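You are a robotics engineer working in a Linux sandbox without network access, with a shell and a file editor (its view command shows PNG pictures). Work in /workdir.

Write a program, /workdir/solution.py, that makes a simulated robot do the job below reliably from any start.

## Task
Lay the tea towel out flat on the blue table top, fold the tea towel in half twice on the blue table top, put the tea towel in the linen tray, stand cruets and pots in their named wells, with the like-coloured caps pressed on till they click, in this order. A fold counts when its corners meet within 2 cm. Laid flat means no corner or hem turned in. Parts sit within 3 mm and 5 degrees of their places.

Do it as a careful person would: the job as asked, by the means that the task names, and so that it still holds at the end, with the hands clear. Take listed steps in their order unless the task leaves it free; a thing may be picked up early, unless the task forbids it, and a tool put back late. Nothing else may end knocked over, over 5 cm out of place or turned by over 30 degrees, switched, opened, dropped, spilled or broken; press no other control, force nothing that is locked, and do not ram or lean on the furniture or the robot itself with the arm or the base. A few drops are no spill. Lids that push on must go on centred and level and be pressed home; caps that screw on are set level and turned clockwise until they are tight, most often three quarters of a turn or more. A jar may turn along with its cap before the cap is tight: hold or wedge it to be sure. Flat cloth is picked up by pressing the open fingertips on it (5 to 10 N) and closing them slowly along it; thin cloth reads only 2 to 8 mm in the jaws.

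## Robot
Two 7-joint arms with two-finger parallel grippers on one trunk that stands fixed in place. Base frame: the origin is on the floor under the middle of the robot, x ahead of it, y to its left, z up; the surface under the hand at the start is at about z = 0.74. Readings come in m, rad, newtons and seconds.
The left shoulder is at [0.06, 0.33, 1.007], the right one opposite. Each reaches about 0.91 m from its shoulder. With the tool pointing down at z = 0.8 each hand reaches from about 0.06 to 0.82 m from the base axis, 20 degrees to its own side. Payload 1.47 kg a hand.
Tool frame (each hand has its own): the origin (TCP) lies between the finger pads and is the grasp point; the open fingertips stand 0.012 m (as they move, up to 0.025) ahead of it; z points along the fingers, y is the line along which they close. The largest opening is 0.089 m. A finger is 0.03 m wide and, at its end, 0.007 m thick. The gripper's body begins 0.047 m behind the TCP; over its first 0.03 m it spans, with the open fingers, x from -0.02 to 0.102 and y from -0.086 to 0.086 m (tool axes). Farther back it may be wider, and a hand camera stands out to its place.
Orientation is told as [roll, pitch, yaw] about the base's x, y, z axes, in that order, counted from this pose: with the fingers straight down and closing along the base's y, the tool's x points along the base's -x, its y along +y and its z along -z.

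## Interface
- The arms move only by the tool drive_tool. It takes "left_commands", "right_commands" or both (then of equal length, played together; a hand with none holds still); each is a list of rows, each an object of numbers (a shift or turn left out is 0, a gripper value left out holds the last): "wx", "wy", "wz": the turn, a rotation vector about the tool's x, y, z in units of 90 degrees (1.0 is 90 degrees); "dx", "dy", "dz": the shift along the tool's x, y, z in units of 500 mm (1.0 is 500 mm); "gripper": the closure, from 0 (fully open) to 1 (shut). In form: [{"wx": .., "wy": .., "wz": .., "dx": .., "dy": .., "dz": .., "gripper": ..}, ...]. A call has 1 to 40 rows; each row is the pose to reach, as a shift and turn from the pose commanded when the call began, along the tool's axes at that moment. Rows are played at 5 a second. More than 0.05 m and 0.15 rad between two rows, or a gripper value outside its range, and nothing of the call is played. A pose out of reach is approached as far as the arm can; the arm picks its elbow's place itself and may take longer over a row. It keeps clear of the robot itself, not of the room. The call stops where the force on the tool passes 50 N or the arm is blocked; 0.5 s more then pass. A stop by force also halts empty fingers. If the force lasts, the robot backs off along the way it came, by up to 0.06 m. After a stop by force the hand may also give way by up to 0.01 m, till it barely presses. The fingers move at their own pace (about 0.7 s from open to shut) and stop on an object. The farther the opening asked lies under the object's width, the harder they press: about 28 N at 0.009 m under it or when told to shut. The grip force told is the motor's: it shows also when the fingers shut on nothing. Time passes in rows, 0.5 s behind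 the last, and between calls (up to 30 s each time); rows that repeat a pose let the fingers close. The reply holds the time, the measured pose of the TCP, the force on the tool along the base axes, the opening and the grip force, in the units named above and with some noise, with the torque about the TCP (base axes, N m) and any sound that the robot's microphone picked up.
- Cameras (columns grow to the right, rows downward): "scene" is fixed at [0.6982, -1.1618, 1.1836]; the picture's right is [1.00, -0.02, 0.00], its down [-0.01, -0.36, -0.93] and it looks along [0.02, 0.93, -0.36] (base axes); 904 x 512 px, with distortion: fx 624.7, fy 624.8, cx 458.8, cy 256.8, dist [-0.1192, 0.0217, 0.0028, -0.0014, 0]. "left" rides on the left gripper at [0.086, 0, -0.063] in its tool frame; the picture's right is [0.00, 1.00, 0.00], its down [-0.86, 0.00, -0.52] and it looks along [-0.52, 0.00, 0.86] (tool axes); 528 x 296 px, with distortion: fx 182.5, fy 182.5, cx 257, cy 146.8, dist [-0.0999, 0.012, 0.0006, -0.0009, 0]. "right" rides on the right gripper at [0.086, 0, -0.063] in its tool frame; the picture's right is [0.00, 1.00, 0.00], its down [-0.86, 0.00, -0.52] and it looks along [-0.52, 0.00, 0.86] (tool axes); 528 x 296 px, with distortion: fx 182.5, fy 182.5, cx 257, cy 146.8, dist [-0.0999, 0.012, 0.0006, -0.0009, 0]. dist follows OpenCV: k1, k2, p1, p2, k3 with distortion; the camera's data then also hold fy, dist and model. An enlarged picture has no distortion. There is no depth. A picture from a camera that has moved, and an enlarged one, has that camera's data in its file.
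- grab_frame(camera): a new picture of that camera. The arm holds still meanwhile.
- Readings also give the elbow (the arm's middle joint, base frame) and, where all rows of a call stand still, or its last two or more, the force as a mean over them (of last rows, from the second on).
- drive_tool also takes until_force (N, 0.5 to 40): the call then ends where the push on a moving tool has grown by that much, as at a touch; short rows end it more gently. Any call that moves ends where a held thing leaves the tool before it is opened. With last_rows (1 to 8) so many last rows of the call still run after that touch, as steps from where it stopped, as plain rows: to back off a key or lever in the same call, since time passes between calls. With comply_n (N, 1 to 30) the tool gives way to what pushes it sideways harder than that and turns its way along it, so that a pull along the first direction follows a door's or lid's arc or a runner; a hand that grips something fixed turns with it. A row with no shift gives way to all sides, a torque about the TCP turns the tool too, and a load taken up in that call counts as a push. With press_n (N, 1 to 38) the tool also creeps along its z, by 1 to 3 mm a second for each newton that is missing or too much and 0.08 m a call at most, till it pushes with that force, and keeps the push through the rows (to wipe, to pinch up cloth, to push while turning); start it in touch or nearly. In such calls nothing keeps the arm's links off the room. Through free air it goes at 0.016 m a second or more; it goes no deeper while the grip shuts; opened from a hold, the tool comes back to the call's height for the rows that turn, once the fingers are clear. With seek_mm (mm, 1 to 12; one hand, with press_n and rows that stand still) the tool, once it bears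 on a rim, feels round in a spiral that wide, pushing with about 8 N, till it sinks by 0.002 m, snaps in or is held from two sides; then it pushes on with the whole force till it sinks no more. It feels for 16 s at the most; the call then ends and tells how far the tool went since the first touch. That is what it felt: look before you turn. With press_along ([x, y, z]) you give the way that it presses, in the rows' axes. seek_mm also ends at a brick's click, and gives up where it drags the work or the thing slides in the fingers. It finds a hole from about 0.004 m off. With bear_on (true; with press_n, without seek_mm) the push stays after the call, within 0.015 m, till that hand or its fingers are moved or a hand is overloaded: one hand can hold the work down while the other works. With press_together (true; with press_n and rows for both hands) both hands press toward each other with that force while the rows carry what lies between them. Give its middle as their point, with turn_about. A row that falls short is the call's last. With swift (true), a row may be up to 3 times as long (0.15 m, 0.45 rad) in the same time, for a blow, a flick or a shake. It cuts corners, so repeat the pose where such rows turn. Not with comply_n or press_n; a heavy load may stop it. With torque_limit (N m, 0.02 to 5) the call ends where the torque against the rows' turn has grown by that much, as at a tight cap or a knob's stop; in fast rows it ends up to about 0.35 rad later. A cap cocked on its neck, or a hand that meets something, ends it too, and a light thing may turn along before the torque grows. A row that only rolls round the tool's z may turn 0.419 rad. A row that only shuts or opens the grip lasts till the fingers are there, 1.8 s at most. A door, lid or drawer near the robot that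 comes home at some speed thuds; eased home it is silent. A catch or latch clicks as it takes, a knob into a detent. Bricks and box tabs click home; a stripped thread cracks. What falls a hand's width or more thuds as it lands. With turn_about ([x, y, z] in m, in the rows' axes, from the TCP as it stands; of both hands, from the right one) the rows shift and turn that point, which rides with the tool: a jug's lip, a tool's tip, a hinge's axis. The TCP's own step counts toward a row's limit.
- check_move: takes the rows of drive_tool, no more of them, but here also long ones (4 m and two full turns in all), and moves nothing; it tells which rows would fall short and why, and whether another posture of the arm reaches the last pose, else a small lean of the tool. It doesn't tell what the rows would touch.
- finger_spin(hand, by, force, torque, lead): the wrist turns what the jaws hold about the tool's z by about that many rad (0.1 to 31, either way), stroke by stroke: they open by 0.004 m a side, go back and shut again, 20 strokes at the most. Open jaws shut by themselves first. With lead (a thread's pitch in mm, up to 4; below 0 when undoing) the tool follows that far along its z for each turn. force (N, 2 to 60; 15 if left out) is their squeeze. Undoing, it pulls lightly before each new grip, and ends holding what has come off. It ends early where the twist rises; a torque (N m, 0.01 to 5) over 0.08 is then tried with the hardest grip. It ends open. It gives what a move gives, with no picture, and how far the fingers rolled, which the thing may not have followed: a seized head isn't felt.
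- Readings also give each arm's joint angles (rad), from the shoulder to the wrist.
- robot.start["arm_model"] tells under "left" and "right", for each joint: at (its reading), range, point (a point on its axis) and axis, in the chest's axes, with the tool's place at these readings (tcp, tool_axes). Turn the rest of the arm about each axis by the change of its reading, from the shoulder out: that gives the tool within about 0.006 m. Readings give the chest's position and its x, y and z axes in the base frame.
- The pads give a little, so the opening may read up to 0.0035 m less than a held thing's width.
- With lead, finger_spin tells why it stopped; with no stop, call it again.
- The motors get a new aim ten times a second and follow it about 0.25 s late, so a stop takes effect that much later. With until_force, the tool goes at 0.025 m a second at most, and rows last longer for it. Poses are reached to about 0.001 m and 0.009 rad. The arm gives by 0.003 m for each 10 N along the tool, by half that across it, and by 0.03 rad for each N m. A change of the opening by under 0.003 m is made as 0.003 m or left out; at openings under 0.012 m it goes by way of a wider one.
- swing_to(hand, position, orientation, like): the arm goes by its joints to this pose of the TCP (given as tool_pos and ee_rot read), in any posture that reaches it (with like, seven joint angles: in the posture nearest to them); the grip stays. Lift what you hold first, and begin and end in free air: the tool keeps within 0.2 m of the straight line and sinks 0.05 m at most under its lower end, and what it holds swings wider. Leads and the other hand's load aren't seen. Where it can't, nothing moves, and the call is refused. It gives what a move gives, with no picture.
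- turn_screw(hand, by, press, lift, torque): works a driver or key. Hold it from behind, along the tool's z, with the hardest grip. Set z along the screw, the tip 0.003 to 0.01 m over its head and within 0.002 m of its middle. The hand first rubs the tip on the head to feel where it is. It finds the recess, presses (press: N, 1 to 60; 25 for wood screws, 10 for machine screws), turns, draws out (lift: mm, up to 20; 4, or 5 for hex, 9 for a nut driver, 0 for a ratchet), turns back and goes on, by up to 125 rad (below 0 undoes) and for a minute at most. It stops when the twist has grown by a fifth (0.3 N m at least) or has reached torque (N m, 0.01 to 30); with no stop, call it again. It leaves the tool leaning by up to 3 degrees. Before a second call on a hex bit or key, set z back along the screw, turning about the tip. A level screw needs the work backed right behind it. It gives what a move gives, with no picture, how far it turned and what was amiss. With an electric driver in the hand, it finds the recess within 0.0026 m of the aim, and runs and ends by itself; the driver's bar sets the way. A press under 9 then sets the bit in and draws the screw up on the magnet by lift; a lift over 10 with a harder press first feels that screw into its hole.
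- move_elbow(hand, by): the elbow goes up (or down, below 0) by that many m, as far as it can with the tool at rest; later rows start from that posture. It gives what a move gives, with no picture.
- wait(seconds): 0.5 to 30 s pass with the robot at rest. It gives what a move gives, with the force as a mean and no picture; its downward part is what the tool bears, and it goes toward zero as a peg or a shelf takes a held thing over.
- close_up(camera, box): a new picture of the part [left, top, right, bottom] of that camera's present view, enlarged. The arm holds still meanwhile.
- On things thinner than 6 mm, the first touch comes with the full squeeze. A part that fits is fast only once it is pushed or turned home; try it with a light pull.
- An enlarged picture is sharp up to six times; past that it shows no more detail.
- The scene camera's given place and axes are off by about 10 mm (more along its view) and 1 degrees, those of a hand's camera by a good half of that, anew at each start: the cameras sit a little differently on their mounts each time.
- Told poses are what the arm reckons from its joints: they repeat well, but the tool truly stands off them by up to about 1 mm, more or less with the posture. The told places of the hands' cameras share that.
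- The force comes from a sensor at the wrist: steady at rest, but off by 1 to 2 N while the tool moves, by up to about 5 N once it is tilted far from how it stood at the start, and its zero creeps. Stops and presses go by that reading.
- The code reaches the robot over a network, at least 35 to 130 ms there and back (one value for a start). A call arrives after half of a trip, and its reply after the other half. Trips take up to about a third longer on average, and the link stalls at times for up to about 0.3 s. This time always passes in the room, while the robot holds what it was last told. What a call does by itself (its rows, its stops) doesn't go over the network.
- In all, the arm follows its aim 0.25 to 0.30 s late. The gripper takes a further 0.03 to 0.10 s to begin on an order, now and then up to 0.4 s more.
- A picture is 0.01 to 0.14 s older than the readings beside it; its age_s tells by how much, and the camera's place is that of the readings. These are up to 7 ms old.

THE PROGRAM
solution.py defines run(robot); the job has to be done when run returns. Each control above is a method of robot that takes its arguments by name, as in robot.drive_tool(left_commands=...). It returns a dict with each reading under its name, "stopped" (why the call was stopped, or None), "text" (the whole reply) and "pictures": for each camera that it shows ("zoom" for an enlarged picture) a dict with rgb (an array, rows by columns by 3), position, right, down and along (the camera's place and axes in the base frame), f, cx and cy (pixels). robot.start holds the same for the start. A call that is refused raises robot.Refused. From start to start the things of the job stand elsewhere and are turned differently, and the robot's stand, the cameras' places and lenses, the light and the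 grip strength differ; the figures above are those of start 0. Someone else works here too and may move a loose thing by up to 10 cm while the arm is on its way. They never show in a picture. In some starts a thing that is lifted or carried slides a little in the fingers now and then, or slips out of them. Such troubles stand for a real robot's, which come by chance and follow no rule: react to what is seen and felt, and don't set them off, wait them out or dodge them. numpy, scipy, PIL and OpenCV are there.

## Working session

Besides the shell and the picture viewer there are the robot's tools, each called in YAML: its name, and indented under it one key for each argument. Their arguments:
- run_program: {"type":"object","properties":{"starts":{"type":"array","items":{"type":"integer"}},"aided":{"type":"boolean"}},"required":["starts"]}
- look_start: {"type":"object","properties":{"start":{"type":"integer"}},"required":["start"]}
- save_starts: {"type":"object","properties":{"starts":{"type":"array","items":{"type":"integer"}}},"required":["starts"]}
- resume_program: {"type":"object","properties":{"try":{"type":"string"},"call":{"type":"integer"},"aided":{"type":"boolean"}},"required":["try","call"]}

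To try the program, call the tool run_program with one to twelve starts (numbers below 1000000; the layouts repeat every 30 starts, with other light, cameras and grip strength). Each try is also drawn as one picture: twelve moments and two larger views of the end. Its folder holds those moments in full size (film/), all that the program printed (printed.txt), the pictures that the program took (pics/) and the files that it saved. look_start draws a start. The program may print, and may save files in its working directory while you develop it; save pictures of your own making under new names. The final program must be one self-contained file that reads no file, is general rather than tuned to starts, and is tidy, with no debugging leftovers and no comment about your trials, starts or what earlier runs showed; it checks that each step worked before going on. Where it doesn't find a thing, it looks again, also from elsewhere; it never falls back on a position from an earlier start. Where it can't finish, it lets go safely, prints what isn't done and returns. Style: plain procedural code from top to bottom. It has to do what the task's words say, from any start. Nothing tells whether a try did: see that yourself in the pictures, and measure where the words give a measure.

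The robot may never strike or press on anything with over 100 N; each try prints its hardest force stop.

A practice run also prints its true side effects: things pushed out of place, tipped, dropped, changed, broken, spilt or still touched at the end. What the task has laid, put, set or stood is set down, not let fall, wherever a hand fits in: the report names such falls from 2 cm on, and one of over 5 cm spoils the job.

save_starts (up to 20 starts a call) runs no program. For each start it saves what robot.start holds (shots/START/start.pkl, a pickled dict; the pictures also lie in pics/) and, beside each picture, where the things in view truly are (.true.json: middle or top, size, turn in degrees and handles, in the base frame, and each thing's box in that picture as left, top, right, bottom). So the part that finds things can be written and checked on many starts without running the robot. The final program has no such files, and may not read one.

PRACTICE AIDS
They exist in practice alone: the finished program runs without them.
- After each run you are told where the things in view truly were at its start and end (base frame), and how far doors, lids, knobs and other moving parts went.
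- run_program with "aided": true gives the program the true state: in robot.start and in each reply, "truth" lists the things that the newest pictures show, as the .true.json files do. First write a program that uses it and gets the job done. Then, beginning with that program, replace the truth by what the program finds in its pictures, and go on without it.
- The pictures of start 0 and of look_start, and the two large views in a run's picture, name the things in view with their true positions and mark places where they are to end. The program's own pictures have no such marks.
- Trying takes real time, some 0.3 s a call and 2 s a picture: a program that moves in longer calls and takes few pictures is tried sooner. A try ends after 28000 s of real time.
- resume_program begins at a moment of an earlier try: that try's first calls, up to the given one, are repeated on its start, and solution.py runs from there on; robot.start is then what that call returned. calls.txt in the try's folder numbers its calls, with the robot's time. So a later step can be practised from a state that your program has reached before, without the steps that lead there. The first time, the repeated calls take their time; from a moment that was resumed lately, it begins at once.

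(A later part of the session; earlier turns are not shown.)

```bash
cd /workdir && cat src/20_see.py src/35_survey.py src/80_dev.py src/90_exp.py src/91_res.py; cat res.py t/f5.py
```

```text
# ---------------------------------------------------------------- seeing

def camera_of(picture, mount=None):
    """The place and axes of a picture's camera, corrected by how it sits on its mount."""
    mount = state["mount"][picture["hand"]] if mount is None else mount
    axes = np.stack([picture["right"], picture["down"], picture["along"]], axis=1)
    return picture["position"] + axes @ mount[:3], axes @ Rotation.from_rotvec(mount[3:]).as_matrix()


def project(picture, points):
    origin, axes = camera_of(picture)
    local = (points - origin) @ axes
    depth = np.maximum(local[..., 2], 1e-3)
    x, y = local[..., 0] / depth, local[..., 1] / depth
    if "dist" in picture:
        k1, k2, p1, p2 = picture["dist"][:4]
        r2 = np.minimum(x * x + y * y, 5.0)
        radial = 1 + k1 * r2 + k2 * r2 * r2
        x, y = (x * radial + 2 * p1 * x * y + p2 * (r2 + 2 * x * x),
                y * radial + p1 * (r2 + 2 * y * y) + 2 * p2 * x * y)
    return np.stack([picture["f"] * x + picture["cx"], picture.get("fy", picture["f"]) * y + picture["cy"]], axis=-1)


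def snapshot(hand):
    return dict(state["robot"].grab_frame(camera=hand)["pictures"][hand], hand=hand, gap=gap_of(hand))


def enlargement(hand, points):
    """A picture of just the part of the hand camera's view that holds these points."""
    position, axes = pose_of(hand)
    pitch = math.radians(CAMERA_PITCH)
    lens = dict(state["lens"][hand], hand=hand, position=position + axes @ CAMERA_IN_TOOL, right=axes[:, 1],
                down=axes @ [-math.cos(pitch), 0, -math.sin(pitch)], along=axes @ [-math.sin(pitch), 0, math.cos(pitch)])
    pixels = project(lens, np.asarray(points))
    size = np.array(lens["rgb"].shape[1::-1])
    low = np.clip(pixels.min(axis=0), 0, size - 40)
    high = np.clip(pixels.max(axis=0), low + 40, size)
    box = [int(value) for value in (*low, *high)]
    return dict(state["robot"].close_up(camera=hand, box=box)["pictures"]["zoom"], hand=hand, gap=gap_of(hand))


def ring(centre, radius, height=0.0):
    return np.array([above(centre[:2] + radius * way, height) for way in CIRCLE])


def view_pose(hand, point, height, azimuth=None):
    """A pose from which the camera sees the point from this height, from as nearly overhead as the arm can."""
    radial = outward(hand, point)
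    azimuth = radial if azimuth is None else azimuth
    for back in sorted(np.arange(-0.2, 0.45, 0.01), key=abs):
        axes = lean(math.degrees(math.atan2(back, height)), radial) @ attitude(azimuth, CAMERA_PITCH - 13)
        pose = (above(np.asarray(point)[:2] - back * heading(radial), height) - axes @ CAMERA_IN_TOOL, axes)
        if not too_far(hand, pose) and not too_near(hand, pose):
            return pose
    raise Trouble("no view of that place is in reach")


def log_colours(rgb):
    """Redness, blueness and lightness, on scales on which the light's colour is a mere offset."""
    logs = np.log(cv2.GaussianBlur(rgb.astype(np.float32), (0, 0), 0.8) + 4)
    return np.stack([logs[..., 0] - logs[..., 1], logs[..., 2] - logs[..., 1], logs.mean(axis=2)], axis=-1)


def table_colour(picture):
    """The colour of the blue top, which is the bluest large thing in a wide view."""
    colours = log_colours(picture["rgb"]).reshape(-1, 3)
    colours = colours[colours[:, 2] > np.median(colours[:, 2]) - 0.3]
    blueness = colours[:, 1] - colours[:, 0]
    return np.median(colours[blueness > np.percentile(blueness, 90) - 0.12], axis=0)


def tints(picture):
    return log_colours(picture["rgb"]) - state["blue"][picture["hand"]]


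def sample(picture, image, points):
    """An image's values at points in space, and which of them are in view and not behind the fingers."""
    pixels = project(picture, points).astype(np.float32)
    seen = np.all((pixels >= 1) & (pixels <= np.array(image.shape[1::-1]) - 2), axis=-1)
    sideways, down = np.moveaxis((pixels - [picture["cx"], picture["cy"]]) / picture["f"], -1, 0)
    seen &= (down < 0.21) | ((down < 0.65) & (np.abs(sideways) < 4 * picture["gap"] - 0.02))
    flat = np.resize(pixels, (pixels[..., 0].size // 1000 + 1, 1000, 2))
    values = cv2.remap(image, flat, None, cv2.INTER_LINEAR).reshape(-1, *image.shape[2:])
    return values[:seen.size].reshape(*seen.shape, *image.shape[2:]), seen


def flatten(picture, image, centre, radius, cell, height=0.0):
    """Resample an image on a level square grid; gives the values, where they are in view, and the grid's points."""
    steps = np.arange(radius, -radius, -cell)
    grid = np.stack(np.meshgrid(centre[0] + steps, centre[1] + steps, [TABLE_Z + height], indexing="ij"), axis=-1)[:, :, 0]
    return (*sample(picture, image, grid), grid[..., :2])


def disc(radius):
    return cv2.getStructuringElement(cv2.MORPH_ELLIPSE, (2 * radius + 1, 2 * radius + 1))


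def tidy(mask, radius):
    """The mask without specks, threads and pinholes."""
    mask = cv2.morphologyEx(mask.astype(np.uint8), cv2.MORPH_CLOSE, disc(1))
    return cv2.morphologyEx(mask, cv2.MORPH_OPEN, disc(radius)) > 0


# ---------------------------------------------------------------- getting to know the table

def search(hand, what, find, pictures=()):
    """Look from one place after another till `find` makes the thing out in the pictures."""
    found = find(pictures) if pictures else None
    for ahead, aside, height, azimuth in ((0.6, 0.33, 0.5, 0), (0.5, 0.42, 0.36, 70), (0.5, 0.15, 0.36, -70), (0.72, 0.3, 0.36, 0)):
        if found is not None:
            return found
        fly({hand: view_pose(hand, (ahead, min(aside * SIDE[hand], 0.24)), height, azimuth)})
        found = find([snapshot(hand)])
    if found is None:
        raise Trouble(f"the {what} is not to be seen")
    return found


def close_view(hand, name):
    shape, place = SHAPE[name], state["things"][name]
    return enlargement(hand, np.vstack([ring(place, shape["radius"] + 0.025, floor_at(place) + height) for height in (0, shape["height"])]))


def measure(picture, name):
    """The exact place of a thing that stands about where it was last seen, or None."""
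    floor = floor_at(state["things"][name])
    rough = find_thing([picture], name, state["things"][name], 0.025, floor=floor)
    return None if rough is None else fit_upright(picture, name, rough, floor)


def sightings(hand, names):
    """The direction, in the camera's axes, to the top of each of these things that the hand can see."""
    for name in names:
        picture = close_view(hand, name)
        place = measure(picture, name)
        DEV.setdefault("shots", []).append(dict(picture, tag="cal " + name, truth=DEV.get("truth")))  #dev
        if place is not None:
            origin, axes = camera_of(picture)
            yield name, picture, unit((above(place, SHAPE[name]["height"]) - origin) @ axes)


def fit_mounts(seen):
    """Work out how the cameras sit on their mounts, so that all sightings agree on where the things stand."""
    names = list(state["things"])
    start = np.concatenate([np.zeros(12)] + [state["things"][name] for name in names])
    leeway = ([0.008] * 3 + [0.015] * 3) * 2 + [0.05] * 2 * len(names)

    def unpack(values):
        return dict(zip(HANDS, values[:12].reshape(2, 6))), dict(zip(names, values[12:].reshape(-1, 2)))

    def misses(values):
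        mounts, places = unpack(values)
        found = [(values - start) / leeway]
        for name, picture, direction in seen:
            origin, axes = camera_of(picture, mounts[picture["hand"]])
            found.append((unit((above(places[name], SHAPE[name]["height"]) - origin) @ axes) - direction) / 0.0015)
        return np.concatenate(found)

    values = start
    for loss in ("soft_l1", "cauchy"):
        values = least_squares(misses, values, loss=loss, x_scale=0.01).x
    print("CAL", len(seen), np.round(np.linalg.norm(misses(values)[len(start):].reshape(-1, 3), axis=1) * 1.5).astype(int).tolist(), np.round(values[:12] * 1000))  #dev
    state["mount"], state["things"] = unpack(values)


def calibrate():
    """Look at the small things from several sides with each hand, and correct the cameras by that."""
    seen = []
    for hand, count, middle in (("right", 6, (0.45, -0.33)), ("left", 3, (0.45, 0.0))):
        names = sorted(SHAPE, key=lambda name: distance(state["things"][name], middle))[:count]
        centre = np.mean([state["things"][name] for name in names[:count - 1]], axis=0)
        for azimuth, height in ((70, 0.28), (-20, 0.42), (-100, 0.28)):
            fly({hand: view_pose(hand, centre, height, azimuth)})
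            seen += sightings(hand, names)
        rest(hand)
    fit_mounts(seen)


def locate_tray(pictures=()):
    centre = search("left", "linen tray", find_tray, pictures)[0]
    fly({"left": view_pose("left", (centre[0] - 0.02, min(centre[1], state["table"][1][1] - 0.27)), 0.45, 0)})
    state["tray"] = search("left", "linen tray", find_tray, [snapshot("left")])


def survey():
    """Find the table, the tray, the stand and the small things."""
    pictures = {hand: [] for hand in HANDS}
    for ahead, height in ((0.62, 0.55), (0.56, 0.32)):
        fly({hand: view_pose(hand, (ahead, aside), height, 0) for hand, aside in (("left", 0.24), ("right", -0.33))})
        for hand in HANDS:
            pictures[hand].append(snapshot(hand))
    state["lens"] = {hand: pictures[hand][0] for hand in HANDS}
    state["blue"] = {hand: table_colour(pictures[hand][0]) for hand in HANDS}
    state["table"] = find_table(pictures["right"])
    state["tray"] = search("left", "linen tray", find_tray, pictures["left"])
    state["stand"] = search("right", "cruet stand", find_stand, pictures["right"])
    for name in SHAPE:
        state["things"][name] = search("right", name, lambda views: find_thing(views, name), pictures["right"])
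    calibrate()
    state["table"] = find_table(pictures["right"])
    state["stand"] = find_stand(pictures["right"]) or state["stand"]
    locate_tray(pictures["left"])


import time, builtins, pickle
DEV = {"t0": time.time(), "n": 0, "log": None, "k": 0}
np.set_printoptions(precision=3, suppress=True, linewidth=200)
def print(*a):
    if DEV["log"] is None: DEV["log"] = open("log.txt", "w")
    builtins.print(*a, file=DEV["log"], flush=True)
IDS = {(0.54, 0.03, 1.03): 0, (0.44, 0.16, 1.02): 1, (0.46, 0.05, 0.99): 2, (0.38, 0.07, 1.06): 3, (0.46, 0.02, 1.06): 4, (0.45, 0.09, 0.99): 5, (0.46, 0.2, 0.99): 6, (0.45, 0.11, 0.99): 7, (0.36, 0.14, 1.09): 8, (0.5, 0.08, 0.98): 9, (0.51, 0.1, 1.03): 10, (0.38, 0.07, 1.09): 11, (0.39, 0.03, 1.08): 12, (0.44, 0.14, 1.06): 13, (0.44, 0.15, 1.02): 14, (0.46, -0.0, 1.01): 15, (0.39, 0.05, 1.06): 16, (0.39, 0.06, 1.07): 17, (0.46, 0.07, 1.03): 18, (0.39, 0.05, 1.08): 19, (0.49, 0.1, 1.01): 20, (0.44, 0.14, 0.99): 21, (0.58, 0.22, 0.99): 22, (0.44, 0.16, 1.03): 23, (0.39, 0.03, 1.05): 24, (0.39, 0.05, 1.09): 25, (0.49, 0.1, 1.04): 26, (0.46, 0.04, 0.99): 27, (0.45, 0.09, 1.03): 28, (0.46, 0.02, 1.05): 29}
class Spy:
    def __init__(self, robot):
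        self.robot = robot; self.start = robot.start; self.Refused = robot.Refused
        DEV["all"] = {t["name"] + "_top" * ("top" in t): t for t in robot.start.get("truth", [])}; DEV["truth"] = list(DEV["all"].values())
        if "left_tool_pos" in robot.start:
            DEV["id"] = min(IDS.items(), key=lambda kv: np.linalg.norm(np.array(kv[0]) - robot.start["left_tool_pos"]))[1]
    def __getattr__(self, name):
        def go(**kw):
            import inspect
            who = [f.function for f in inspect.stack()[1:7] if f.function not in ("call", "play", "travel", "carry", "go", "run", "<module>")][:2]
            r = getattr(self.robot, name)(**kw); DEV["n"] += 1
            o = "%d %s" % (DEV["n"], "<".join(who))
            if "left_tool_pos" in r:
                o += " t%.0f/%.0f" % (r["t"], time.time() - DEV["t0"])
                for h in HANDS:
                    if h + "_commands" in kw or kw.get("hand") == h:
                        o += " %s%s F%s g%.1f/%.0f" % (h[0].upper(), np.round(np.array(r[h + "_tool_pos"]) * 1000).astype(int).tolist(), np.round(r[h + "_force"]).astype(int).tolist(), r[h + "_finger_gap"] * 1000, r[h + "_grip_force"])
                        if DEV.get("joints") or (h == "left" and r["left_elbow"][1] > 0.36): o += " E%s J%s" % (np.round(np.array(r[h + "_elbow"]) * 1000).astype(int).tolist(), np.round(np.degrees(r[h + "_joint angles"])).astype(int).tolist())
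                if r["stopped"]: o += " STOP " + r["stopped"][:90]
                for l in r["text"].split("\n"):
                    if "out of reach" in l or "heard" in l: o += " !!" + l[:170]
                for t in r.get("truth") or []:
                    if t["name"] == "tea towel" and "bay" in state and DEV.get("cloth"):
                        c = np.array(t["own_corners"]); c = np.c_[in_bay(c), c[:, 2] - TABLE_Z]
                        o += " C%s o%.2f" % (np.round(c * 1000).astype(int).tolist(), t["lies_open"])
                print(o.replace(", ", ","))
            if r.get("truth"):
                DEV["all"].update({t["name"] + "_top" * ("top" in t): t for t in r["truth"]}); DEV["truth"] = list(DEV["all"].values())
            return r
        return go
def peek(at=None, w=200):
    if "scene" not in state["robot"].start["pictures"]: return state["robot"].grab_frame(camera="scene")
    pic = dict(state["robot"].start["pictures"]["scene"], hand="scene"); state["mount"]["scene"] = np.zeros(6)
    u = project(pic, above(bay(0.2, 0) if at is None else at, 0))
    x, y = int(np.clip(u[0] - w, 0, 903 - 2 * w)), int(np.clip(u[1] - w * 0.9, 0, 511 - w * 1.13))
    state["robot"].close_up(camera="scene", box=[x, y, x + 2 * w, int(y + w * 1.13)])
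def show(picture, centre, radius, contour):
    im = flatten(picture, picture["rgb"], centre, radius, CLOTH_CELL, 0.002)[0][..., ::-1].copy()
    im[contour[:, 1], contour[:, 0]] = (0, 255, 0)
    for t in DEV.get("truth", []):
        if t["name"] == "tea towel":
            for i, c in enumerate(t["own_corners"]):
                p = (int((centre[1] + radius - c[1]) / CLOTH_CELL), int((centre[0] + radius - c[0]) / CLOTH_CELL))
                cv2.circle(im, p, 3, (0, 255, 255), 1); cv2.putText(im, str(i), p, 0, 0.5, (0, 255, 255))
    cv2.imwrite("o%03d.png" % DEV["n"], im)
def miss(name, place):
    t = DEV["all"].get(name.replace(" cap", " cruet cap"))
    return None if t is None else np.round((place[:2] - np.array(t["centre"][:2])) * 1000, 1)
def report(tag):
    print("TRUTH", tag, " ".join("%s%s/%s" % (n[:3], np.round(np.array(t["centre"]) * 1000).astype(int).tolist(), t.get("tilt")) for n, t in DEV["all"].items() if "cruet" in n or "pot" in n).replace(", ", ","))
def towel():
    return next(t for t in DEV["truth"] if t["name"] == "tea towel")
def mismatch():
    c = np.array(towel()["own_corners"])[:, :2]
    print("MATCH", [np.round((in_bay(c[i]) - in_bay(c[j])) * 1000).astype(int).tolist() for i, j in ((0, 3), (1, 2))], "max", round(1000 * max(distance(a, b) for a in c for b in c)))
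def run(robot):
    state.update(robot=Spy(robot), reading=robot.start, mount={hand: np.zeros(6) for hand in HANDS}, things={}, heap=[], wells=None, done=[], taken=None)
    k = DEV["id"]
    one, two = ((0.044, 8), (0.052, 10))[k % 2], ((0.06, 20), (0.07, 16), (0.08, 16))[k % 3]
    DEV["top"] = k % 4 == 0
    try:
        rest("right"); rest("left")
        survey()
        plan_bay()
        print("BAY", state["bay"], state["table"][0], state["tray"])
        rest("left")
        state["heap"] = see_towel("right", bay(0.2, 0), 0.3, 0.45)[::4]
        make_room()
        DEV["cloth"] = 1
        outline, state["heap"] = state["heap"], []
        print("STATE", repr({k: state[k] for k in ("mount", "bay", "table", "tray", "stand", "blue", "things")}).replace("\n", ""))
        for attempt in range(3):
            print("STAGE flatten")
            try:
                spread_towel(HANDS[1 - attempt % 2], outline)
            except Trouble as trouble:
                print("TROUBLE", trouble)
                peek()
                put_down()
            outline = look_down_on(bay(0.24, 0), 0.33)
            try:
                if misfit(outline, (TOWEL_LENGTH, TOWEL_WIDTH)) < 0.04: break
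            except Trouble as trouble:
                print("TROUBLE", trouble)
            if time.time() - DEV["t0"] > 1700: raise Trouble("late")
        else:
            raise Trouble("not flat")
        print("STAGE fold1")
        quad = quad_of(outline); place, size = place_of(quad)
        fold((spot(place, (TOWEL_LENGTH - size[0]) / 2 - 0.002, 0)[:2], place[1]), (TOWEL_LENGTH, TOWEL_WIDTH), *one)
        outline = look_down_on(bay(0.14, 0), 0.26); mismatch(); misfit(outline, (TOWEL_LENGTH / 2, TOWEL_WIDTH))
        print("STAGE turn")
        outline = look_down_on(turn_left(place_of(quad_of(outline))[0]), 0.26); mismatch(); misfit(outline, (TOWEL_WIDTH, TOWEL_LENGTH / 2))
        print("STAGE fold2")
        place, size = place_of(quad_of(outline))
        fold((spot(place, -0.007, 0)[:2], place[1]), size, *two)
        outline = look_down_on(bay(0.1, 0), 0.22); mismatch(); misfit(outline, (TOWEL_WIDTH / 2, TOWEL_LENGTH / 2))
        print("STAGE tray")
        put_in_tray(*place_of(quad_of(outline)))
        fly({"left": view_pose("left", state["tray"][0] - [0, 0.08], 0.4, 0)})
        DEV["shots"].append(dict(enlargement("left", ring(state["tray"][0], 0.22)), tag="tray", truth=DEV["truth"])); mismatch()
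        DEV["cloth"] = 0
        fill_stand()
        rest("right")
        print("STAGE done")
    except (Trouble, robot.Refused) as trouble:
        print("TROUBLE", trouble)
        peek()
    finally:
        pickle.dump(DEV.get("shots"), open("shots.pkl", "wb"))
from numpy import array, float32
def resume(robot):
    state.update(robot=Spy(robot), reading=robot.start, heap=[], wells=None, done=[], taken=None)
    state.update(SAVED)
    DEV["cloth"] = 1
    call("wait", seconds=0.5)
    state["lens"] = {hand: snapshot(hand) for hand in HANDS}
    state["robot"].start["pictures"] = {"scene": state["robot"].grab_frame(camera="scene")["pictures"]["scene"]}
def true_quad():
    c = np.array(towel()["own_corners"])[:, :2]
    return c
def run(robot):
    resume(robot)
    try:
        trial()
    except (Trouble, robot.Refused) as trouble:
        print("TROUBLE", trouble)
        peek()
    finally:
        pickle.dump(DEV.get("shots"), open("shots.pkl", "wb"))
# res.py RUN_START trialfile "V = ..." : build a resume program
import sys,glob,re
st=[l for l in open(f'/workdir/runs/{sys.argv[1]}/log.txt') if l.startswith('STATE')][-1][6:]
t=''.join(open(glob.glob(f'/workdir/src/{p}*.py')[0]).read() for p in '10 20 30 35 40 45 50 80 91'.split())
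t+='SAVED = '+st+'\n'+open('/workdir/'+sys.argv[2]).read()+'\n'+(sys.argv[3] if len(sys.argv)>3 else '')+'\n'
compile(t,'solution.py','exec'); open('/workdir/solution.py','w').write(t)
def trial():
    DEV["joints"] = 1; DEV["half"] = 1
    outline = look_down_on(bay(0.15, 0), 0.26)
    place, size = offer_at_edge(outline, 0)
    fold_by_hem(place, size)
    mismatch(); peek(spot(place, 0.08, -0.12), 70)
    outline = look_down_on(spot(place, 0.08, 0), 0.22); misfit(outline, QUARTERED[::-1])
    place, size = offer_at_edge(outline, 90); mismatch()
    put_in_tray(place, size)
    fly({"left": view_pose("left", state["tray"][0] - [0, 0.08], 0.4, 0)})
    enlargement("left", ring(state["tray"][0], 0.2)); mismatch()
```

```bash
cd /workdir && cat t/kin.py; echo ------; cat t/dls.py; echo ------; cat t/lays.py; python3 t/lays.py; cat rl.sh lgc.sh sm.sh
```

```text
# kinematic dry run of the cloth pipeline: DLS arm, stubbed vision
import sys; sys.path.insert(0,'/workdir/t')
import os; os.environ['OMP_NUM_THREADS']='1'; os.environ['OPENBLAS_NUM_THREADS']='1'
from ld import *
import ik as IK, inspect, time
from scipy.spatial.transform import Rotation as R
M=IK.M; D=np.diag([-1.,1,-1])
PRE={h:(np.array(M[h]['point'],float),np.array(M[h]['axis'],float)/np.linalg.norm(M[h]['axis'],axis=1,keepdims=True),np.array(M[h]['tcp']),np.array(M[h]['tool_axes']).T,np.array(M[h]['at']),np.array(M[h]['range'])) for h in ('left','right')}
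def fkj(h,q):
    P0,A0,p,T,at,_=PRE[h]; rs=R.from_rotvec(A0*(q-at)[:,None]).as_matrix(); Q=np.eye(3); t=np.zeros(3); P=np.zeros((7,3)); A=np.zeros((7,3))
    for i in range(7):
        P[i]=Q@P0[i]+t; A[i]=Q@A0[i]; t=t+Q@(P0[i]-rs[i]@P0[i]); Q=Q@rs[i]
    p=Q@p+t
    return p+[0,0,1.007],Q@T,np.vstack([np.cross(A,p-P).T,A.T]),P+[0,0,1.007]
def solve(h,q,t,n=4):
    rg=PRE[h][5]
    for it in range(n):
        p,T,J,_=fkj(h,q); e=np.r_[t[0]-p,R.from_matrix(t[1]@T.T).as_rotvec()]
        if np.abs(e).max()<2e-4: break
        dq=J.T@np.linalg.solve(J@J.T+1e-4*np.eye(6),e); q=np.clip(q+dq*min(1,0.3/np.abs(dq).max()),rg[:,0],rg[:,1])
    p,T,J,P=fkj(h,q)
    return q,np.linalg.norm(t[0]-p),R.from_matrix(t[1]@T.T).magnitude(),P
class Fake:
    class Refused(Exception): pass
    def __init__(s,m):
        s.m=m; s.r=dict(t=0,stopped=None); s.q={}; s.notes={}
        for h in m.HANDS:
            s.r[h+'_finger_gap']=.089; s.r[h+'_grip_force']=20; s.r[h+'_ft_torque']=0
            s.swing_to(h,m.REST[h],R.from_matrix(m.attitude(0,5)@D).as_euler('xyz'),[0,-.3,0,1.9,0,1.3,0])
    def P(s,h): return np.array(s.r[h+'_tool_pos']),R.from_euler('xyz',s.r[h+'_ee_rot']).as_matrix()@D
    def put(s,h,p,T): s.r[h+'_tool_pos']=list(p); s.r[h+'_ee_rot']=list(R.from_matrix(T@D).as_euler('xyz'))
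    def swing_to(s,hand,position,orientation,like):
        s.r[hand+'_tool_pos']=position; s.r[hand+'_ee_rot']=orientation; s.q[hand]=solve(hand,np.array(like,float),s.P(hand),60)[0]; s.r['t']+=2; return dict(s.r)
    def wait(s,seconds): return dict(s.r)
    def note(s,what,v):
        who=[f.function+(':%d'%f.lineno if f.function in s.lines else '') for f in inspect.stack(0)[2:10] if f.function not in ('call','play','travel','carry','trail','<module>','go')][:2]
        k=what+' '+'<'.join(who); s.notes[k]=max(s.notes.get(k,-9e9),round(v))
    lines=()
    def drive_tool(s,**k):
        m=s.m; hs=[h for h in m.HANDS if h+'_commands' in k]; o={h:s.P(h) for h in hs}
        n=len(k[hs[0]+'_commands']); assert 1<=n<=40 and all(len(k[h+'_commands'])==n for h in hs)
        for i in range(n):
            for h in hs:
                w=k[h+'_commands'][i]; p0,R0=o[h]; p,T=s.P(h)
                q=p0+R0@[w.get(a,0)*.5 for a in('dx','dy','dz')]; Q=R0@R.from_rotvec([w.get(a,0)*np.pi/2 for a in('wx','wy','wz')]).as_matrix()
                assert np.linalg.norm(q-p)<=.05 and R.from_matrix(T.T@Q).magnitude()<=.15,(np.linalg.norm(q-p),R.from_matrix(T.T@Q).magnitude())
                if 'gripper' in w: s.r[h+'_finger_gap']=max(.002,.089*(1-w['gripper']))
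                s.put(h,q,Q); s.q[h],e,a,P=solve(h,s.q[h],(q,Q),8)
                if e>.004 or a>.04: s.note(h[0]+' short'+str([j+1 for j in range(7) if min(abs(s.q[h][j]-PRE[h][5][j]))<.01]),e*1000+a*100)
                if s.q[h][5]<0: s.note(h[0]+' J6neg',-np.degrees(s.q[h][5]))
                if h=='left' and P[3][1]>m.state['table'][1][1]-.09: s.note('elbow-wall',1000*(P[3][1]-m.state['table'][1][1]+.09))
            pts={h:s.P(h)[0]+m.hand_points(s.r[h+'_finger_gap'])@s.P(h)[1].T for h in m.HANDS}
            d=np.linalg.norm(pts['left'][:,None]-pts['right'],axis=-1).min()
            if d<.02: s.note('hands',20-1000*d)
            for h in hs:
                b=pts[h][-37:]
                low=b[m.on_table(b,-.01)][:,2].min(initial=9)-.74
                if low<.008: s.note(h[0]+' body-table',8-1000*low)
                for kind,size,hh in (('tray',m.TRAY_SIZE,.05),('stand',m.STAND_SIZE,.024)):
                    c=m.clear_of(pts[h],m.state[kind],size); g=np.maximum(c if kind=='stand' else np.abs(c+.006)-.006,pts[h][:,2]-.74-hh).min()
                    if g<.004: s.note(h[0]+' '+kind,4-1000*g)
        s.r['t']+=.5+.2*n
        return dict(s.r)
def setup(s,parts=(10,20,30,35,40,45,50)):
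    m=load(*parts); S=m.state; m.print=lambda *a:0; m.peek=lambda *a:0; th=truth(s)
    top=np.array(th.get('blue table top_top',{'top':[.68,.05]})['top'][:2]); S['table']=(top-[.345,.545],top+[.345,.545])
    for k,name in (('tray','linen tray_top'),('stand','wooden cruet stand')):
        t=th[name]; S[k]=(np.array(t.get('top',t.get('centre'))[:2]),m.wrap(t['yaw'],180))
    S['things']={name:np.array(th[name.replace(' cap',' cruet cap')]['centre'][:2]) for name in m.SHAPE}; S['heap']=[]
    m.plan_bay(); f=Fake(m); S.update(robot=f,reading=dict(f.r)); return m,S,f,th
def poly(c): return np.concatenate([np.linspace(a,b,150,endpoint=False) for a,b in zip(c,np.roll(c,-1,0))])
if __name__=='__main__':
  for s in map(int,sys.argv[1:]):
    m,S,f,th=setup(s); m.DEV.update(truth=[dict(name='tea towel',own_corners=np.zeros((4,3)),lies_open=0)],n=0); S['blue']=0
    m.towel=lambda:m.DEV['truth'][0]; m.enlargement=lambda *a:{}; m.snapshot=lambda *a:{}
    heap=poly(np.array(th['tea towel']['corners'])[:,:2]); B=lambda L:poly(np.array([m.bay(*p)[:2] for p in L]))
    W=lambda x,k:B([(x,.111),(x+k*.074,0),(x,-.111),(x+k*.15,-.211),(x+k*.15,.211)])
    rect=lambda a,b,w:B([(a,w/2),(a,-w/2),(b,-w/2),(b,w/2)])
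    Q=[heap,W(.14,1),W(.24,-1),rect(.02,.497,.317),rect(.02,.258,.317),None,rect(.02,.18,.238)]
    m.towel_outline=lambda *a:Q.pop(0)
    m.lowest_point=lambda P,p: m.tip_of('left' if p[1]>0 else 'right')+[0.03,0.02,-0.53]
    pt=m.pull_taut; m.pull_taut=lambda l:pt(l-.055)
    try:
        m.spread_towel('right',heap)
        o=m.look_down_on(m.bay(.24,0),.33); m.fold(*m.place_of(m.quad_of(o)),.045,8)
        o=m.look_down_on(m.bay(.14,0),.26); c=m.turn_left(m.place_of(m.quad_of(o))[0]); Q[0]=poly(m.rectangle(c,(.317,.238),S['bay'][1]))
        o=m.look_down_on(c,.26); m.fold(*m.place_of(m.quad_of(o)),.07,10)
        o=m.look_down_on(m.bay(.1,0),.22); m.put_in_tray(*m.place_of(m.quad_of(o)))
    except m.Trouble as e: print('TROUBLE',e)
    print(s,np.round(S['bay'][0]*100),S['bay'][1],'front %.2f'%S['table'][0][0],'t%.0f'%f.r['t'],f.notes,flush=True)
------
import sys; sys.path.insert(0,'/workdir/t')
from ik import *
from ld import load
m=load('10')
def fkj(h,q):
    mm=M[h]; P=np.array(mm['point'],float); A=np.array(mm['axis'],float); p=np.array(mm['tcp']); T=np.array(mm['tool_axes']).T
    for i in range(6,-1,-1):
        r=R.from_rotvec(A[i]*(q[i]-mm['at'][i])).as_matrix(); o=P[i].copy()
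        P[i+1:]=o+(P[i+1:]-o)@r.T; A[i+1:]=A[i+1:]@r.T; p=o+r@(p-o); T=r@T
    return p+[0,0,1.007],T,np.vstack([np.cross(A,p-P).T,A.T])
def go(h,q,poses,W=np.ones(7),n=12,pull=0.0,q0=np.radians([0,-17,0,110,0,75,0])):
    q=np.array(q,float); lo=1e9
    for goal in poses:
        a=fkj(h,q)[:2]
        for s in np.linspace(0,1,n+1)[1:]:
            t=m.between(a,goal,s)
            for it in range(3):
                p,T,J=fkj(h,q); e=np.r_[t[0]-p,R.from_matrix(t[1]@T.T).as_rotvec()]
                Jw=J/W; Ji=Jw.T@np.linalg.inv(Jw@Jw.T+1e-5*np.eye(6))
                dq=Ji@e/W
                dq+=pull*(np.eye(7)-np.linalg.pinv(J)@J)@(q0-q)
                q+=dq*min(1,0.3/np.abs(dq).max())
    return q
D=lambda q:np.round(np.degrees(q)).astype(int).tolist()
if __name__=='__main__':
  for W,pull in ((np.ones(7),0),(np.ones(7),0.01),(np.array([2,2,2,2,1,1,1.]),0)):
    print(W,pull)
    ax=m.attitude(0,40)
    q=ik('right',(np.array(m.REST['right']),m.attitude(0,5)),np.array([0,-.3,0,1.9,0,1.3,0]),0)[0]; print(D(q))
    q=go('right',q,[(np.array([.479,-.126,.899]),ax)],W,pull=pull); print(D(q),'[42,-6,-10,158,24,-12,6]')
    q=go('right',np.radians([42,-6,-10,158,24,-12,6]),[(np.array([.495,-.092,.84]),ax),(np.array([.495,-.092,.77]),ax)],W,pull=pull); print(D(q),'[36,32,14,137,64,-39,-23]')
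    q=go('right',np.radians([39,33,13,133,69,-38,-26]),[(np.array([.46,-.074,.86]),ax),(np.array([.40,-.074,.97]),m.attitude(0,30)),(np.array([.466,-.075,.968]),m.attitude(0,30))],W,pull=pull); print(D(q),'[28,11,21,107,144,-47,-112]')
    q=go('left',np.radians([50,28,-19,63,-11,81,107]),[(np.array([.475,.193,.899]),ax)],W,pull=pull); print(D(q),'[40,-9,-35,146,-116,-6,122]')
    q=go('left',np.radians([40,-9,-35,146,-116,-6,122]),[(np.array([.494,.159,.84]),ax),(np.array([.494,.159,.77]),ax)],W,pull=pull); print(D(q),'[42,17,-20,137,-132,15,156]')
------
import sys; sys.path.insert(0,'/workdir/t')
from kin import *
for s in range(30):
    m,S,f,th=setup(s)
    print(s,'front %.3f'%S['table'][0][0],'y %.2f..%.2f'%(S['table'][0][1],S['table'][1][1]),'bay',np.round(S['bay'][0]*100),S['bay'][1],'tray',np.round(S['tray'][0]*100),S['tray'][1], 'stand',np.round(S['stand'][0]*100))
0 front 0.385 y -0.60..0.50 bay [42. -4.] 4 tray [64. 28.] 11.0 stand [ 70. -28.]
1 front 0.385 y -0.50..0.60 bay [41.  9.] 0 tray [69. 45.] -2.0 stand [ 77. -22.]
2 front 0.335 y -0.55..0.55 bay [36.  0.] 0 tray [63. 38.] -4.0 stand [ 74. -42.]
3 front 0.385 y -0.55..0.55 bay [41. -2.] 0 tray [67. 35.] 23.0 stand [ 81. -31.]
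4 front 0.335 y -0.60..0.50 bay [36.  0.] 0 tray [52. 34.] -4.0 stand [ 68. -29.]
5 front 0.235 y -0.50..0.60 bay [31. -5.] 0 tray [56. 33.] 24.0 stand [ 68. -36.]
6 front 0.285 y -0.45..0.65 bay [31.  6.] 0 tray [50. 43.] -9.0 stand [ 74. -23.]
7 front 0.435 y -0.50..0.60 bay [46.  0.] 0 tray [70. 41.] 6.0 stand [ 73. -32.]
8 front 0.285 y -0.45..0.65 bay [31. 10.] 0 tray [47. 42.] 2.0 stand [ 76. -17.]
9 front 0.385 y -0.60..0.50 bay [ 41. -10.] 0 tray [66. 26.] -13.0 stand [ 79. -40.]
10 front 0.385 y -0.50..0.60 bay [41. -6.] 0 tray [61. 30.] 18.0 stand [ 82. -36.]
11 front 0.385 y -0.55..0.55 bay [41. -1.] 0 tray [68. 37.] -6.0 stand [ 67. -41.]
12 front 0.335 y -0.60..0.50 bay [ 36. -17.] 0 tray [62. 23.] 25.0 stand [ 82. -47.]
13 front 0.385 y -0.55..0.55 bay [41.  1.] 0 tray [60. 39.] -1.0 stand [ 72. -31.]
14 front 0.335 y -0.45..0.65 bay [36.  3.] 0 tray [66. 49.] 2.0 stand [ 67. -28.]
15 front 0.335 y -0.60..0.50 bay [ 36. -14.] 0 tray [56. 28.] 25.0 stand [ 69. -49.]
16 front 0.335 y -0.55..0.55 bay [36. -6.] 0 tray [66. 33.] 21.0 stand [ 82. -37.]
17 front 0.385 y -0.60..0.50 bay [41. -8.] 0 tray [63. 27.] 2.0 stand [ 85. -38.]
18 front 0.285 y -0.60..0.50 bay [ 31. -13.] 0 tray [47. 24.] 3.0 stand [ 65. -48.]
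19 front 0.285 y -0.60..0.50 bay [ 31. -12.] 0 tray [53. 24.] -22.0 stand [ 69. -40.]
20 front 0.235 y -0.50..0.60 bay [31. -3.] 0 tray [54. 34.] -15.0 stand [ 66. -32.]
21 front 0.285 y -0.45..0.65 bay [31.  8.] 0 tray [60. 48.] 1.0 stand [ 70. -25.]
22 front 0.335 y -0.45..0.65 bay [36.  4.] 0 tray [66. 41.] -16.0 stand [ 71. -26.]
23 front 0.335 y -0.50..0.60 bay [36. -4.] 0 tray [67. 32.] -17.0 stand [ 78. -30.]
24 front 0.335 y -0.50..0.60 bay [36. -6.] 0 tray [68. 29.] -12.0 stand [ 80. -34.]
25 front 0.285 y -0.55..0.55 bay [33.  0.] 8 tray [58. 36.] 8.0 stand [ 79. -24.]
26 front 0.285 y -0.50..0.60 bay [31. -6.] 0 tray [54. 30.] -15.0 stand [ 53. -34.]
27 front 0.385 y -0.60..0.50 bay [ 41. -10.] 0 tray [64. 24.] -2.0 stand [ 79. -42.]
28 front 0.285 y -0.55..0.55 bay [31. -2.] 0 tray [53. 31.] -2.0 stand [ 71. -31.]
29 front 0.335 y -0.60..0.50 bay [ 40. -15.] 16 tray [56. 20.] 28.0 stand [ 76. -28.]
#!/bin/bash
d=$(ls -d runs/${1}_start* | head -1)
sed -E 's/<[a-z_]+//; s/ t[0-9]+\/[0-9]+//' $d/log.txt | grep -v " rest \| fly " | cut -c1-${2:-210}
#!/bin/bash
# compact log
grep -v '^[0-9]* \(look\|fly\|rise\|rest\)' runs/$1/log.txt | sed -E 's/<[a-z_]+//; s/ t[0-9]+\/[0-9]+//; s/STOP stopped in row [0-9]+ \((.)[a-z]+ hand\): the force on the tool changed by as much as was asked[^C]*/TOUCH\1 /' | cut -c1-${2:-200}
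#!/bin/bash
for d in $(ls -d runs/$1_start* | sort -V); do echo "== $d $(grep -oE ' t[0-9]+/[0-9]+' $d/log.txt | tail -1)"; grep -E "^(${2:-STAGE|span|LOOK|TROUBLE|ROOM|FIT|MATCH|GRIP|CORNER})" $d/log.txt | sed -E 's/(span 0\.[0-9]{3})[0-9]*/\1/; s/, /,/g; s/ +/ /g; s/\. / /g' | cut -c1-130 | tr '\n' ';' ; echo; done
```

```bash
cd /workdir && ./rl.sh 048 330 | tail -70
```

```text
1 resume C[[314,-118,1],[-4,-106,2],[-5,-108,4],[310,-121,4]] o0.50
LOOK [[314, -118], [-4, -106], [-5, -108], [310, -121]] 0.5
FRONT 111 0.3312499999999998
9 slide L[410,83,772] F[0,0,0] g0.0/21 E[177,291,1278] J[8,15,27,137,-14,30,88] R[618,-81,772] F[0,0,0] g0.0/23 E[275,-244,1194] J[21,41,4,92,-4,47,-16] C[[314,-118,1],[-4,-106,2],[-5,-108,4],[310,-121,4]] o0.50
10 slide L[360,78,766] F[1,0,4] g0.0/21 E[152,288,1287] J[10,10,28,145,-12,26,93] R[577,-74,766] F[1,0,3] g0.0/23 E[255,-246,1215] J[22,36,5,103,-4,42,-16] C[[277,-111,1],[-36,-115,2],[-37,-117,4],[273,-114,4]] o0.51
11 rise L[360,78,898] F[0,0,0] g0.0/21 E[43,306,1303] J[9,-11,30,139,7,50,79] R[578,-76,898] F[0,0,0] g0.0/23 E[213,-266,1254] J[21,24,6,97,-3,59,-17] C[[277,-111,1],[-36,-115,2],[-37,-117,4],[273,-114,4]] o0.52
12 rise L[360,79,966] F[0,0,0] g0.0/21 E[16,313,1301] J[10,-17,28,133,9,63,77] C[[277,-111,1],[-36,-115,2],[-37,-117,4],[273,-114,4]] o0.52
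14 rise R[577,-76,965] F[0,0,0] g0.0/22 E[200,-271,1263] J[21,21,6,91,-2,68,-17] C[[277,-111,1],[-36,-115,2],[-37,-117,4],[273,-114,4]] o0.52
LOOK [[277, -111], [-36, -115], [-37, -117], [273, -114]] 0.52
FRONT 99 0.3299999999999996
OVERHANG [0.015 0.015] [0.317 0.234] 0.15850637081055152
19 slide L[365,79,772] F[0,0,0] g0.0/19 E[150,291,1288] J[8,10,30,144,-11,27,92] R[581,-74,771] F[0,0,0] g0.0/23 E[257,-246,1214] J[22,36,5,101,-4,43,-16] C[[277,-111,1],[-36,-115,2],[-37,-117,4],[273,-114,4]] o0.52
20 slide L[359,80,767] F[1,0,2] g0.0/19 E[152,290,1287] J[8,10,30,145,-12,26,94] R[577,-74,767] F[1,0,4] g0.0/23 E[256,-245,1214] J[22,36,5,102,-5,43,-16] C[[273,-111,1],[-41,-115,0],[-42,-117,2],[269,-115,4]] o0.51
21 rise L[358,80,898] F[0,0,0] g0.0/20 E[39,305,1303] J[7,-12,32,140,8,51,79] R[576,-75,898] F[0,0,0] g0.0/23 E[213,-265,1254] J[21,24,6,97,-3,59,-17] C[[272,-111,1],[-41,-114,0],[-42,-117,1],[269,-115,4]] o0.51
22 rise L[359,80,965] F[0,0,0] g0.0/20 E[12,310,1300] J[8,-17,30,133,10,63,77] C[[272,-111,1],[-41,-114,0],[-42,-117,1],[269,-115,4]] o0.51
24 rise R[576,-74,966] F[0,0,0] g0.0/23 E[200,-270,1262] J[21,21,6,90,-2,69,-17] C[[272,-111,1],[-41,-114,0],[-42,-117,1],[269,-115,4]] o0.51
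LOOK [[272, -111], [-41, -114], [-42, -117], [269, -115]] 0.51
FRONT 104 0.33024999999999943
OVERHANG [0.021 0.02 ] [0.317 0.234] 0.23915654584746623
29 scoop L[336,94,749] F[0,0,0] g84.0/0 E[66,214,1281] J[-70,-16,121,161,4,0,139] R[336,-90,749] F[0,0,1] g83.6/0 E[62,-210,1279] J[-69,-17,121,160,8,0,136] C[[272,-111,1],[-41,-114,0],[-42,-117,1],[269,-115,4]] o0.51
30 scoop L[368,94,773] F[0,0,0] g84.0/0 E[66,227,1286] J[-65,-14,111,157,2,5,136] R[368,-90,773] F[-1,-1,0] g83.6/0 E[66,-224,1285] J[-66,-15,112,156,6,6,133] C[[272,-111,1],[-28,-111,26],[-27,-113,28],[269,-115,4]] o0.49
32 scoop L[329,94,773] F[0,-1,1] g3.2/3 E[40,238,1289] J[-44,-15,96,162,4,5,139] R[331,-89,774] F[1,-1,5] g2.7/28 E[35,-232,1287] J[-45,-16,98,162,8,5,137] C[[271,-98,1],[-25,-106,31],[-25,-108,35],[266,-101,4]] o0.47
33 set_gap L[329,94,773] F[0,-1,1] g3.2/3 E[40,238,1289] J[-44,-14,96,162,4,5,139] R[331,-89,774] F[1,-1,5] g2.7/28 E[35,-232,1287] J[-45,-16,98,162,8,5,137] C[[271,-98,1],[-25,-106,31],[-25,-108,35],[266,-101,4]] o0.47
GRIP [0.0032, 0.0027]
35 trail L[530,94,861] F[0,-1,0] g2.4/28 E[227,348,1253] J[-21,27,53,112,-27,54,136] R[530,-88,859] F[0,0,0] g2.7/28 E[235,-351,1247] J[-21,30,54,111,-29,56,137] C[[271,-98,1],[173,-105,117],[174,-107,120],[267,-101,5]] o0.28
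37 trail L[605,94,780] F[0,-1,3] g2.7/28 E[301,339,1182] J[-10,46,42,95,-37,53,136] R[605,-87,779] F[0,0,1] g2.7/28 E[304,-339,1177] J[-10,47,43,94,-39,54,137] C[[274,-98,1],[248,-104,37],[249,-106,40],[269,-100,8]] o0.24
39 open_ahead L[654,95,778] F[0,0,0] g39.6/0 E[321,324,1150] J[-6,53,39,81,-36,59,131] R[655,-87,778] F[0,0,0] g39.6/0 E[326,-324,1141] J[-6,55,42,79,-39,61,132] C[[274,-98,1],[276,-109,5],[282,-109,2],[270,-101,2]] o0.26
40 rise L[654,94,965] F[0,-1,0] g39.6/0 E[288,314,1198] J[-5,43,45,67,-29,81,126] R[655,-88,966] F[0,0,0] g39.6/0 E[292,-312,1193] J[-5,44,47,65,-31,82,127] C[[274,-98,1],[276,-109,5],[282,-109,2],[270,-101,2]] o0.26
MATCH [[4, 3], [-6, 0]] max 14
LOOK [[274, -98], [276, -109], [282, -109], [270, -101]] 0.26
FRONT 201 0.33049999999999924
FIT [161. 244.] [ 1.  1.  1. 12.] [-10.   8.]
47 slide L[591,83,773] F[0,-1,1] g0.0/20 E[296,329,1188] J[-8,44,39,98,-35,50,3] R[516,-65,772] F[0,0,1] g0.0/23 E[233,-269,1241] J[15,28,16,115,-12,38,81] C[[274,-98,1],[276,-109,5],[282,-109,2],[270,-101,2]] o0.26
48 slide L[360,50,769] F[1,0,2] g0.0/20 E[164,283,1282] J[10,13,31,141,-16,28,100] R[504,-31,769] F[0,0,2] g0.0/22 E[256,-286,1227] J[5,33,31,112,-26,41,6] C[[188,77,1],[198,81,4],[200,87,1],[190,74,2]] o0.26
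49 rise L[360,50,899] F[0,0,0] g0.0/19 E[60,300,1303] J[8,-8,35,136,5,51,85] R[504,-31,898] F[0,0,0] g0.0/23 E[199,-297,1268] J[1,20,37,107,-14,57,-1] C[[188,77,1],[198,81,4],[199,87,1],[190,74,2]] o0.27
50 rise L[361,50,966] F[0,0,0] g0.0/19 E[33,305,1302] J[8,-13,33,129,8,62,82] C[[188,77,1],[198,81,4],[199,87,1],[190,74,2]] o0.27
52 rise R[504,-32,965] F[0,0,0] g0.0/23 E[178,-298,1278] J[0,16,38,101,-11,67,-4] C[[188,77,1],[198,81,4],[199,87,1],[190,74,2]] o0.27
LOOK [[188, 77], [198, 81], [199, 87], [190, 74]] 0.27
FRONT 134 0.32924999999999904
OVERHANG [0.017 0.021] [0.244 0.161] -1.3854529057254745
MATCH [[-2, 3], [-1, -6]] max 16
57 scoop L[335,11,749] F[0,0,1] g84.0/0 E[49,175,1261] J[109,24,-49,148,14,8,140] C[[188,77,1],[198,81,4],[199,87,1],[190,74,2]] o0.27
58 scoop L[367,11,774] F[0,0,0] g84.0/0 E[58,186,1268] J[108,22,-54,145,11,12,137] C[[188,77,1],[198,81,4],[199,87,1],[190,74,2]] o0.26
60 scoop L[329,12,772] F[1,0,1] g3.2/28 E[35,196,1272] J[120,21,-61,149,10,11,143] C[[183,78,1],[191,84,4],[193,89,1],[185,75,2]] o0.24
61 set_gap L[328,11,772] F[0,-1,1] g3.2/28 E[35,197,1272] J[120,21,-61,149,10,11,143] C[[183,78,1],[191,84,4],[192,89,1],[185,75,2]] o0.25
GRIP [0.0032]
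63 put_in_tray L[442,10,1049] F[0,0,0] g3.2/28 E[88,249,1292] J[107,10,-73,99,10,78,122] C[[56,72,71],[70,71,66],[65,79,64],[62,72,71]] o0.06
64 put_in_tray L[389,146,1049] F[0,0,0] g3.2/28 E[122,475,1259] J[98,-37,-51,122,-29,85,82] STOP stopped in row 11 (left hand): the arm was blocked (forearm on something outside); the com C[[88,180,69],[91,166,66],[96,175,63],[90,175,70]] o0.06
TROUBLE stopped in row 11 (left hand): the arm was blocked (forearm on something outside); the commanded pose is now the measured one
```

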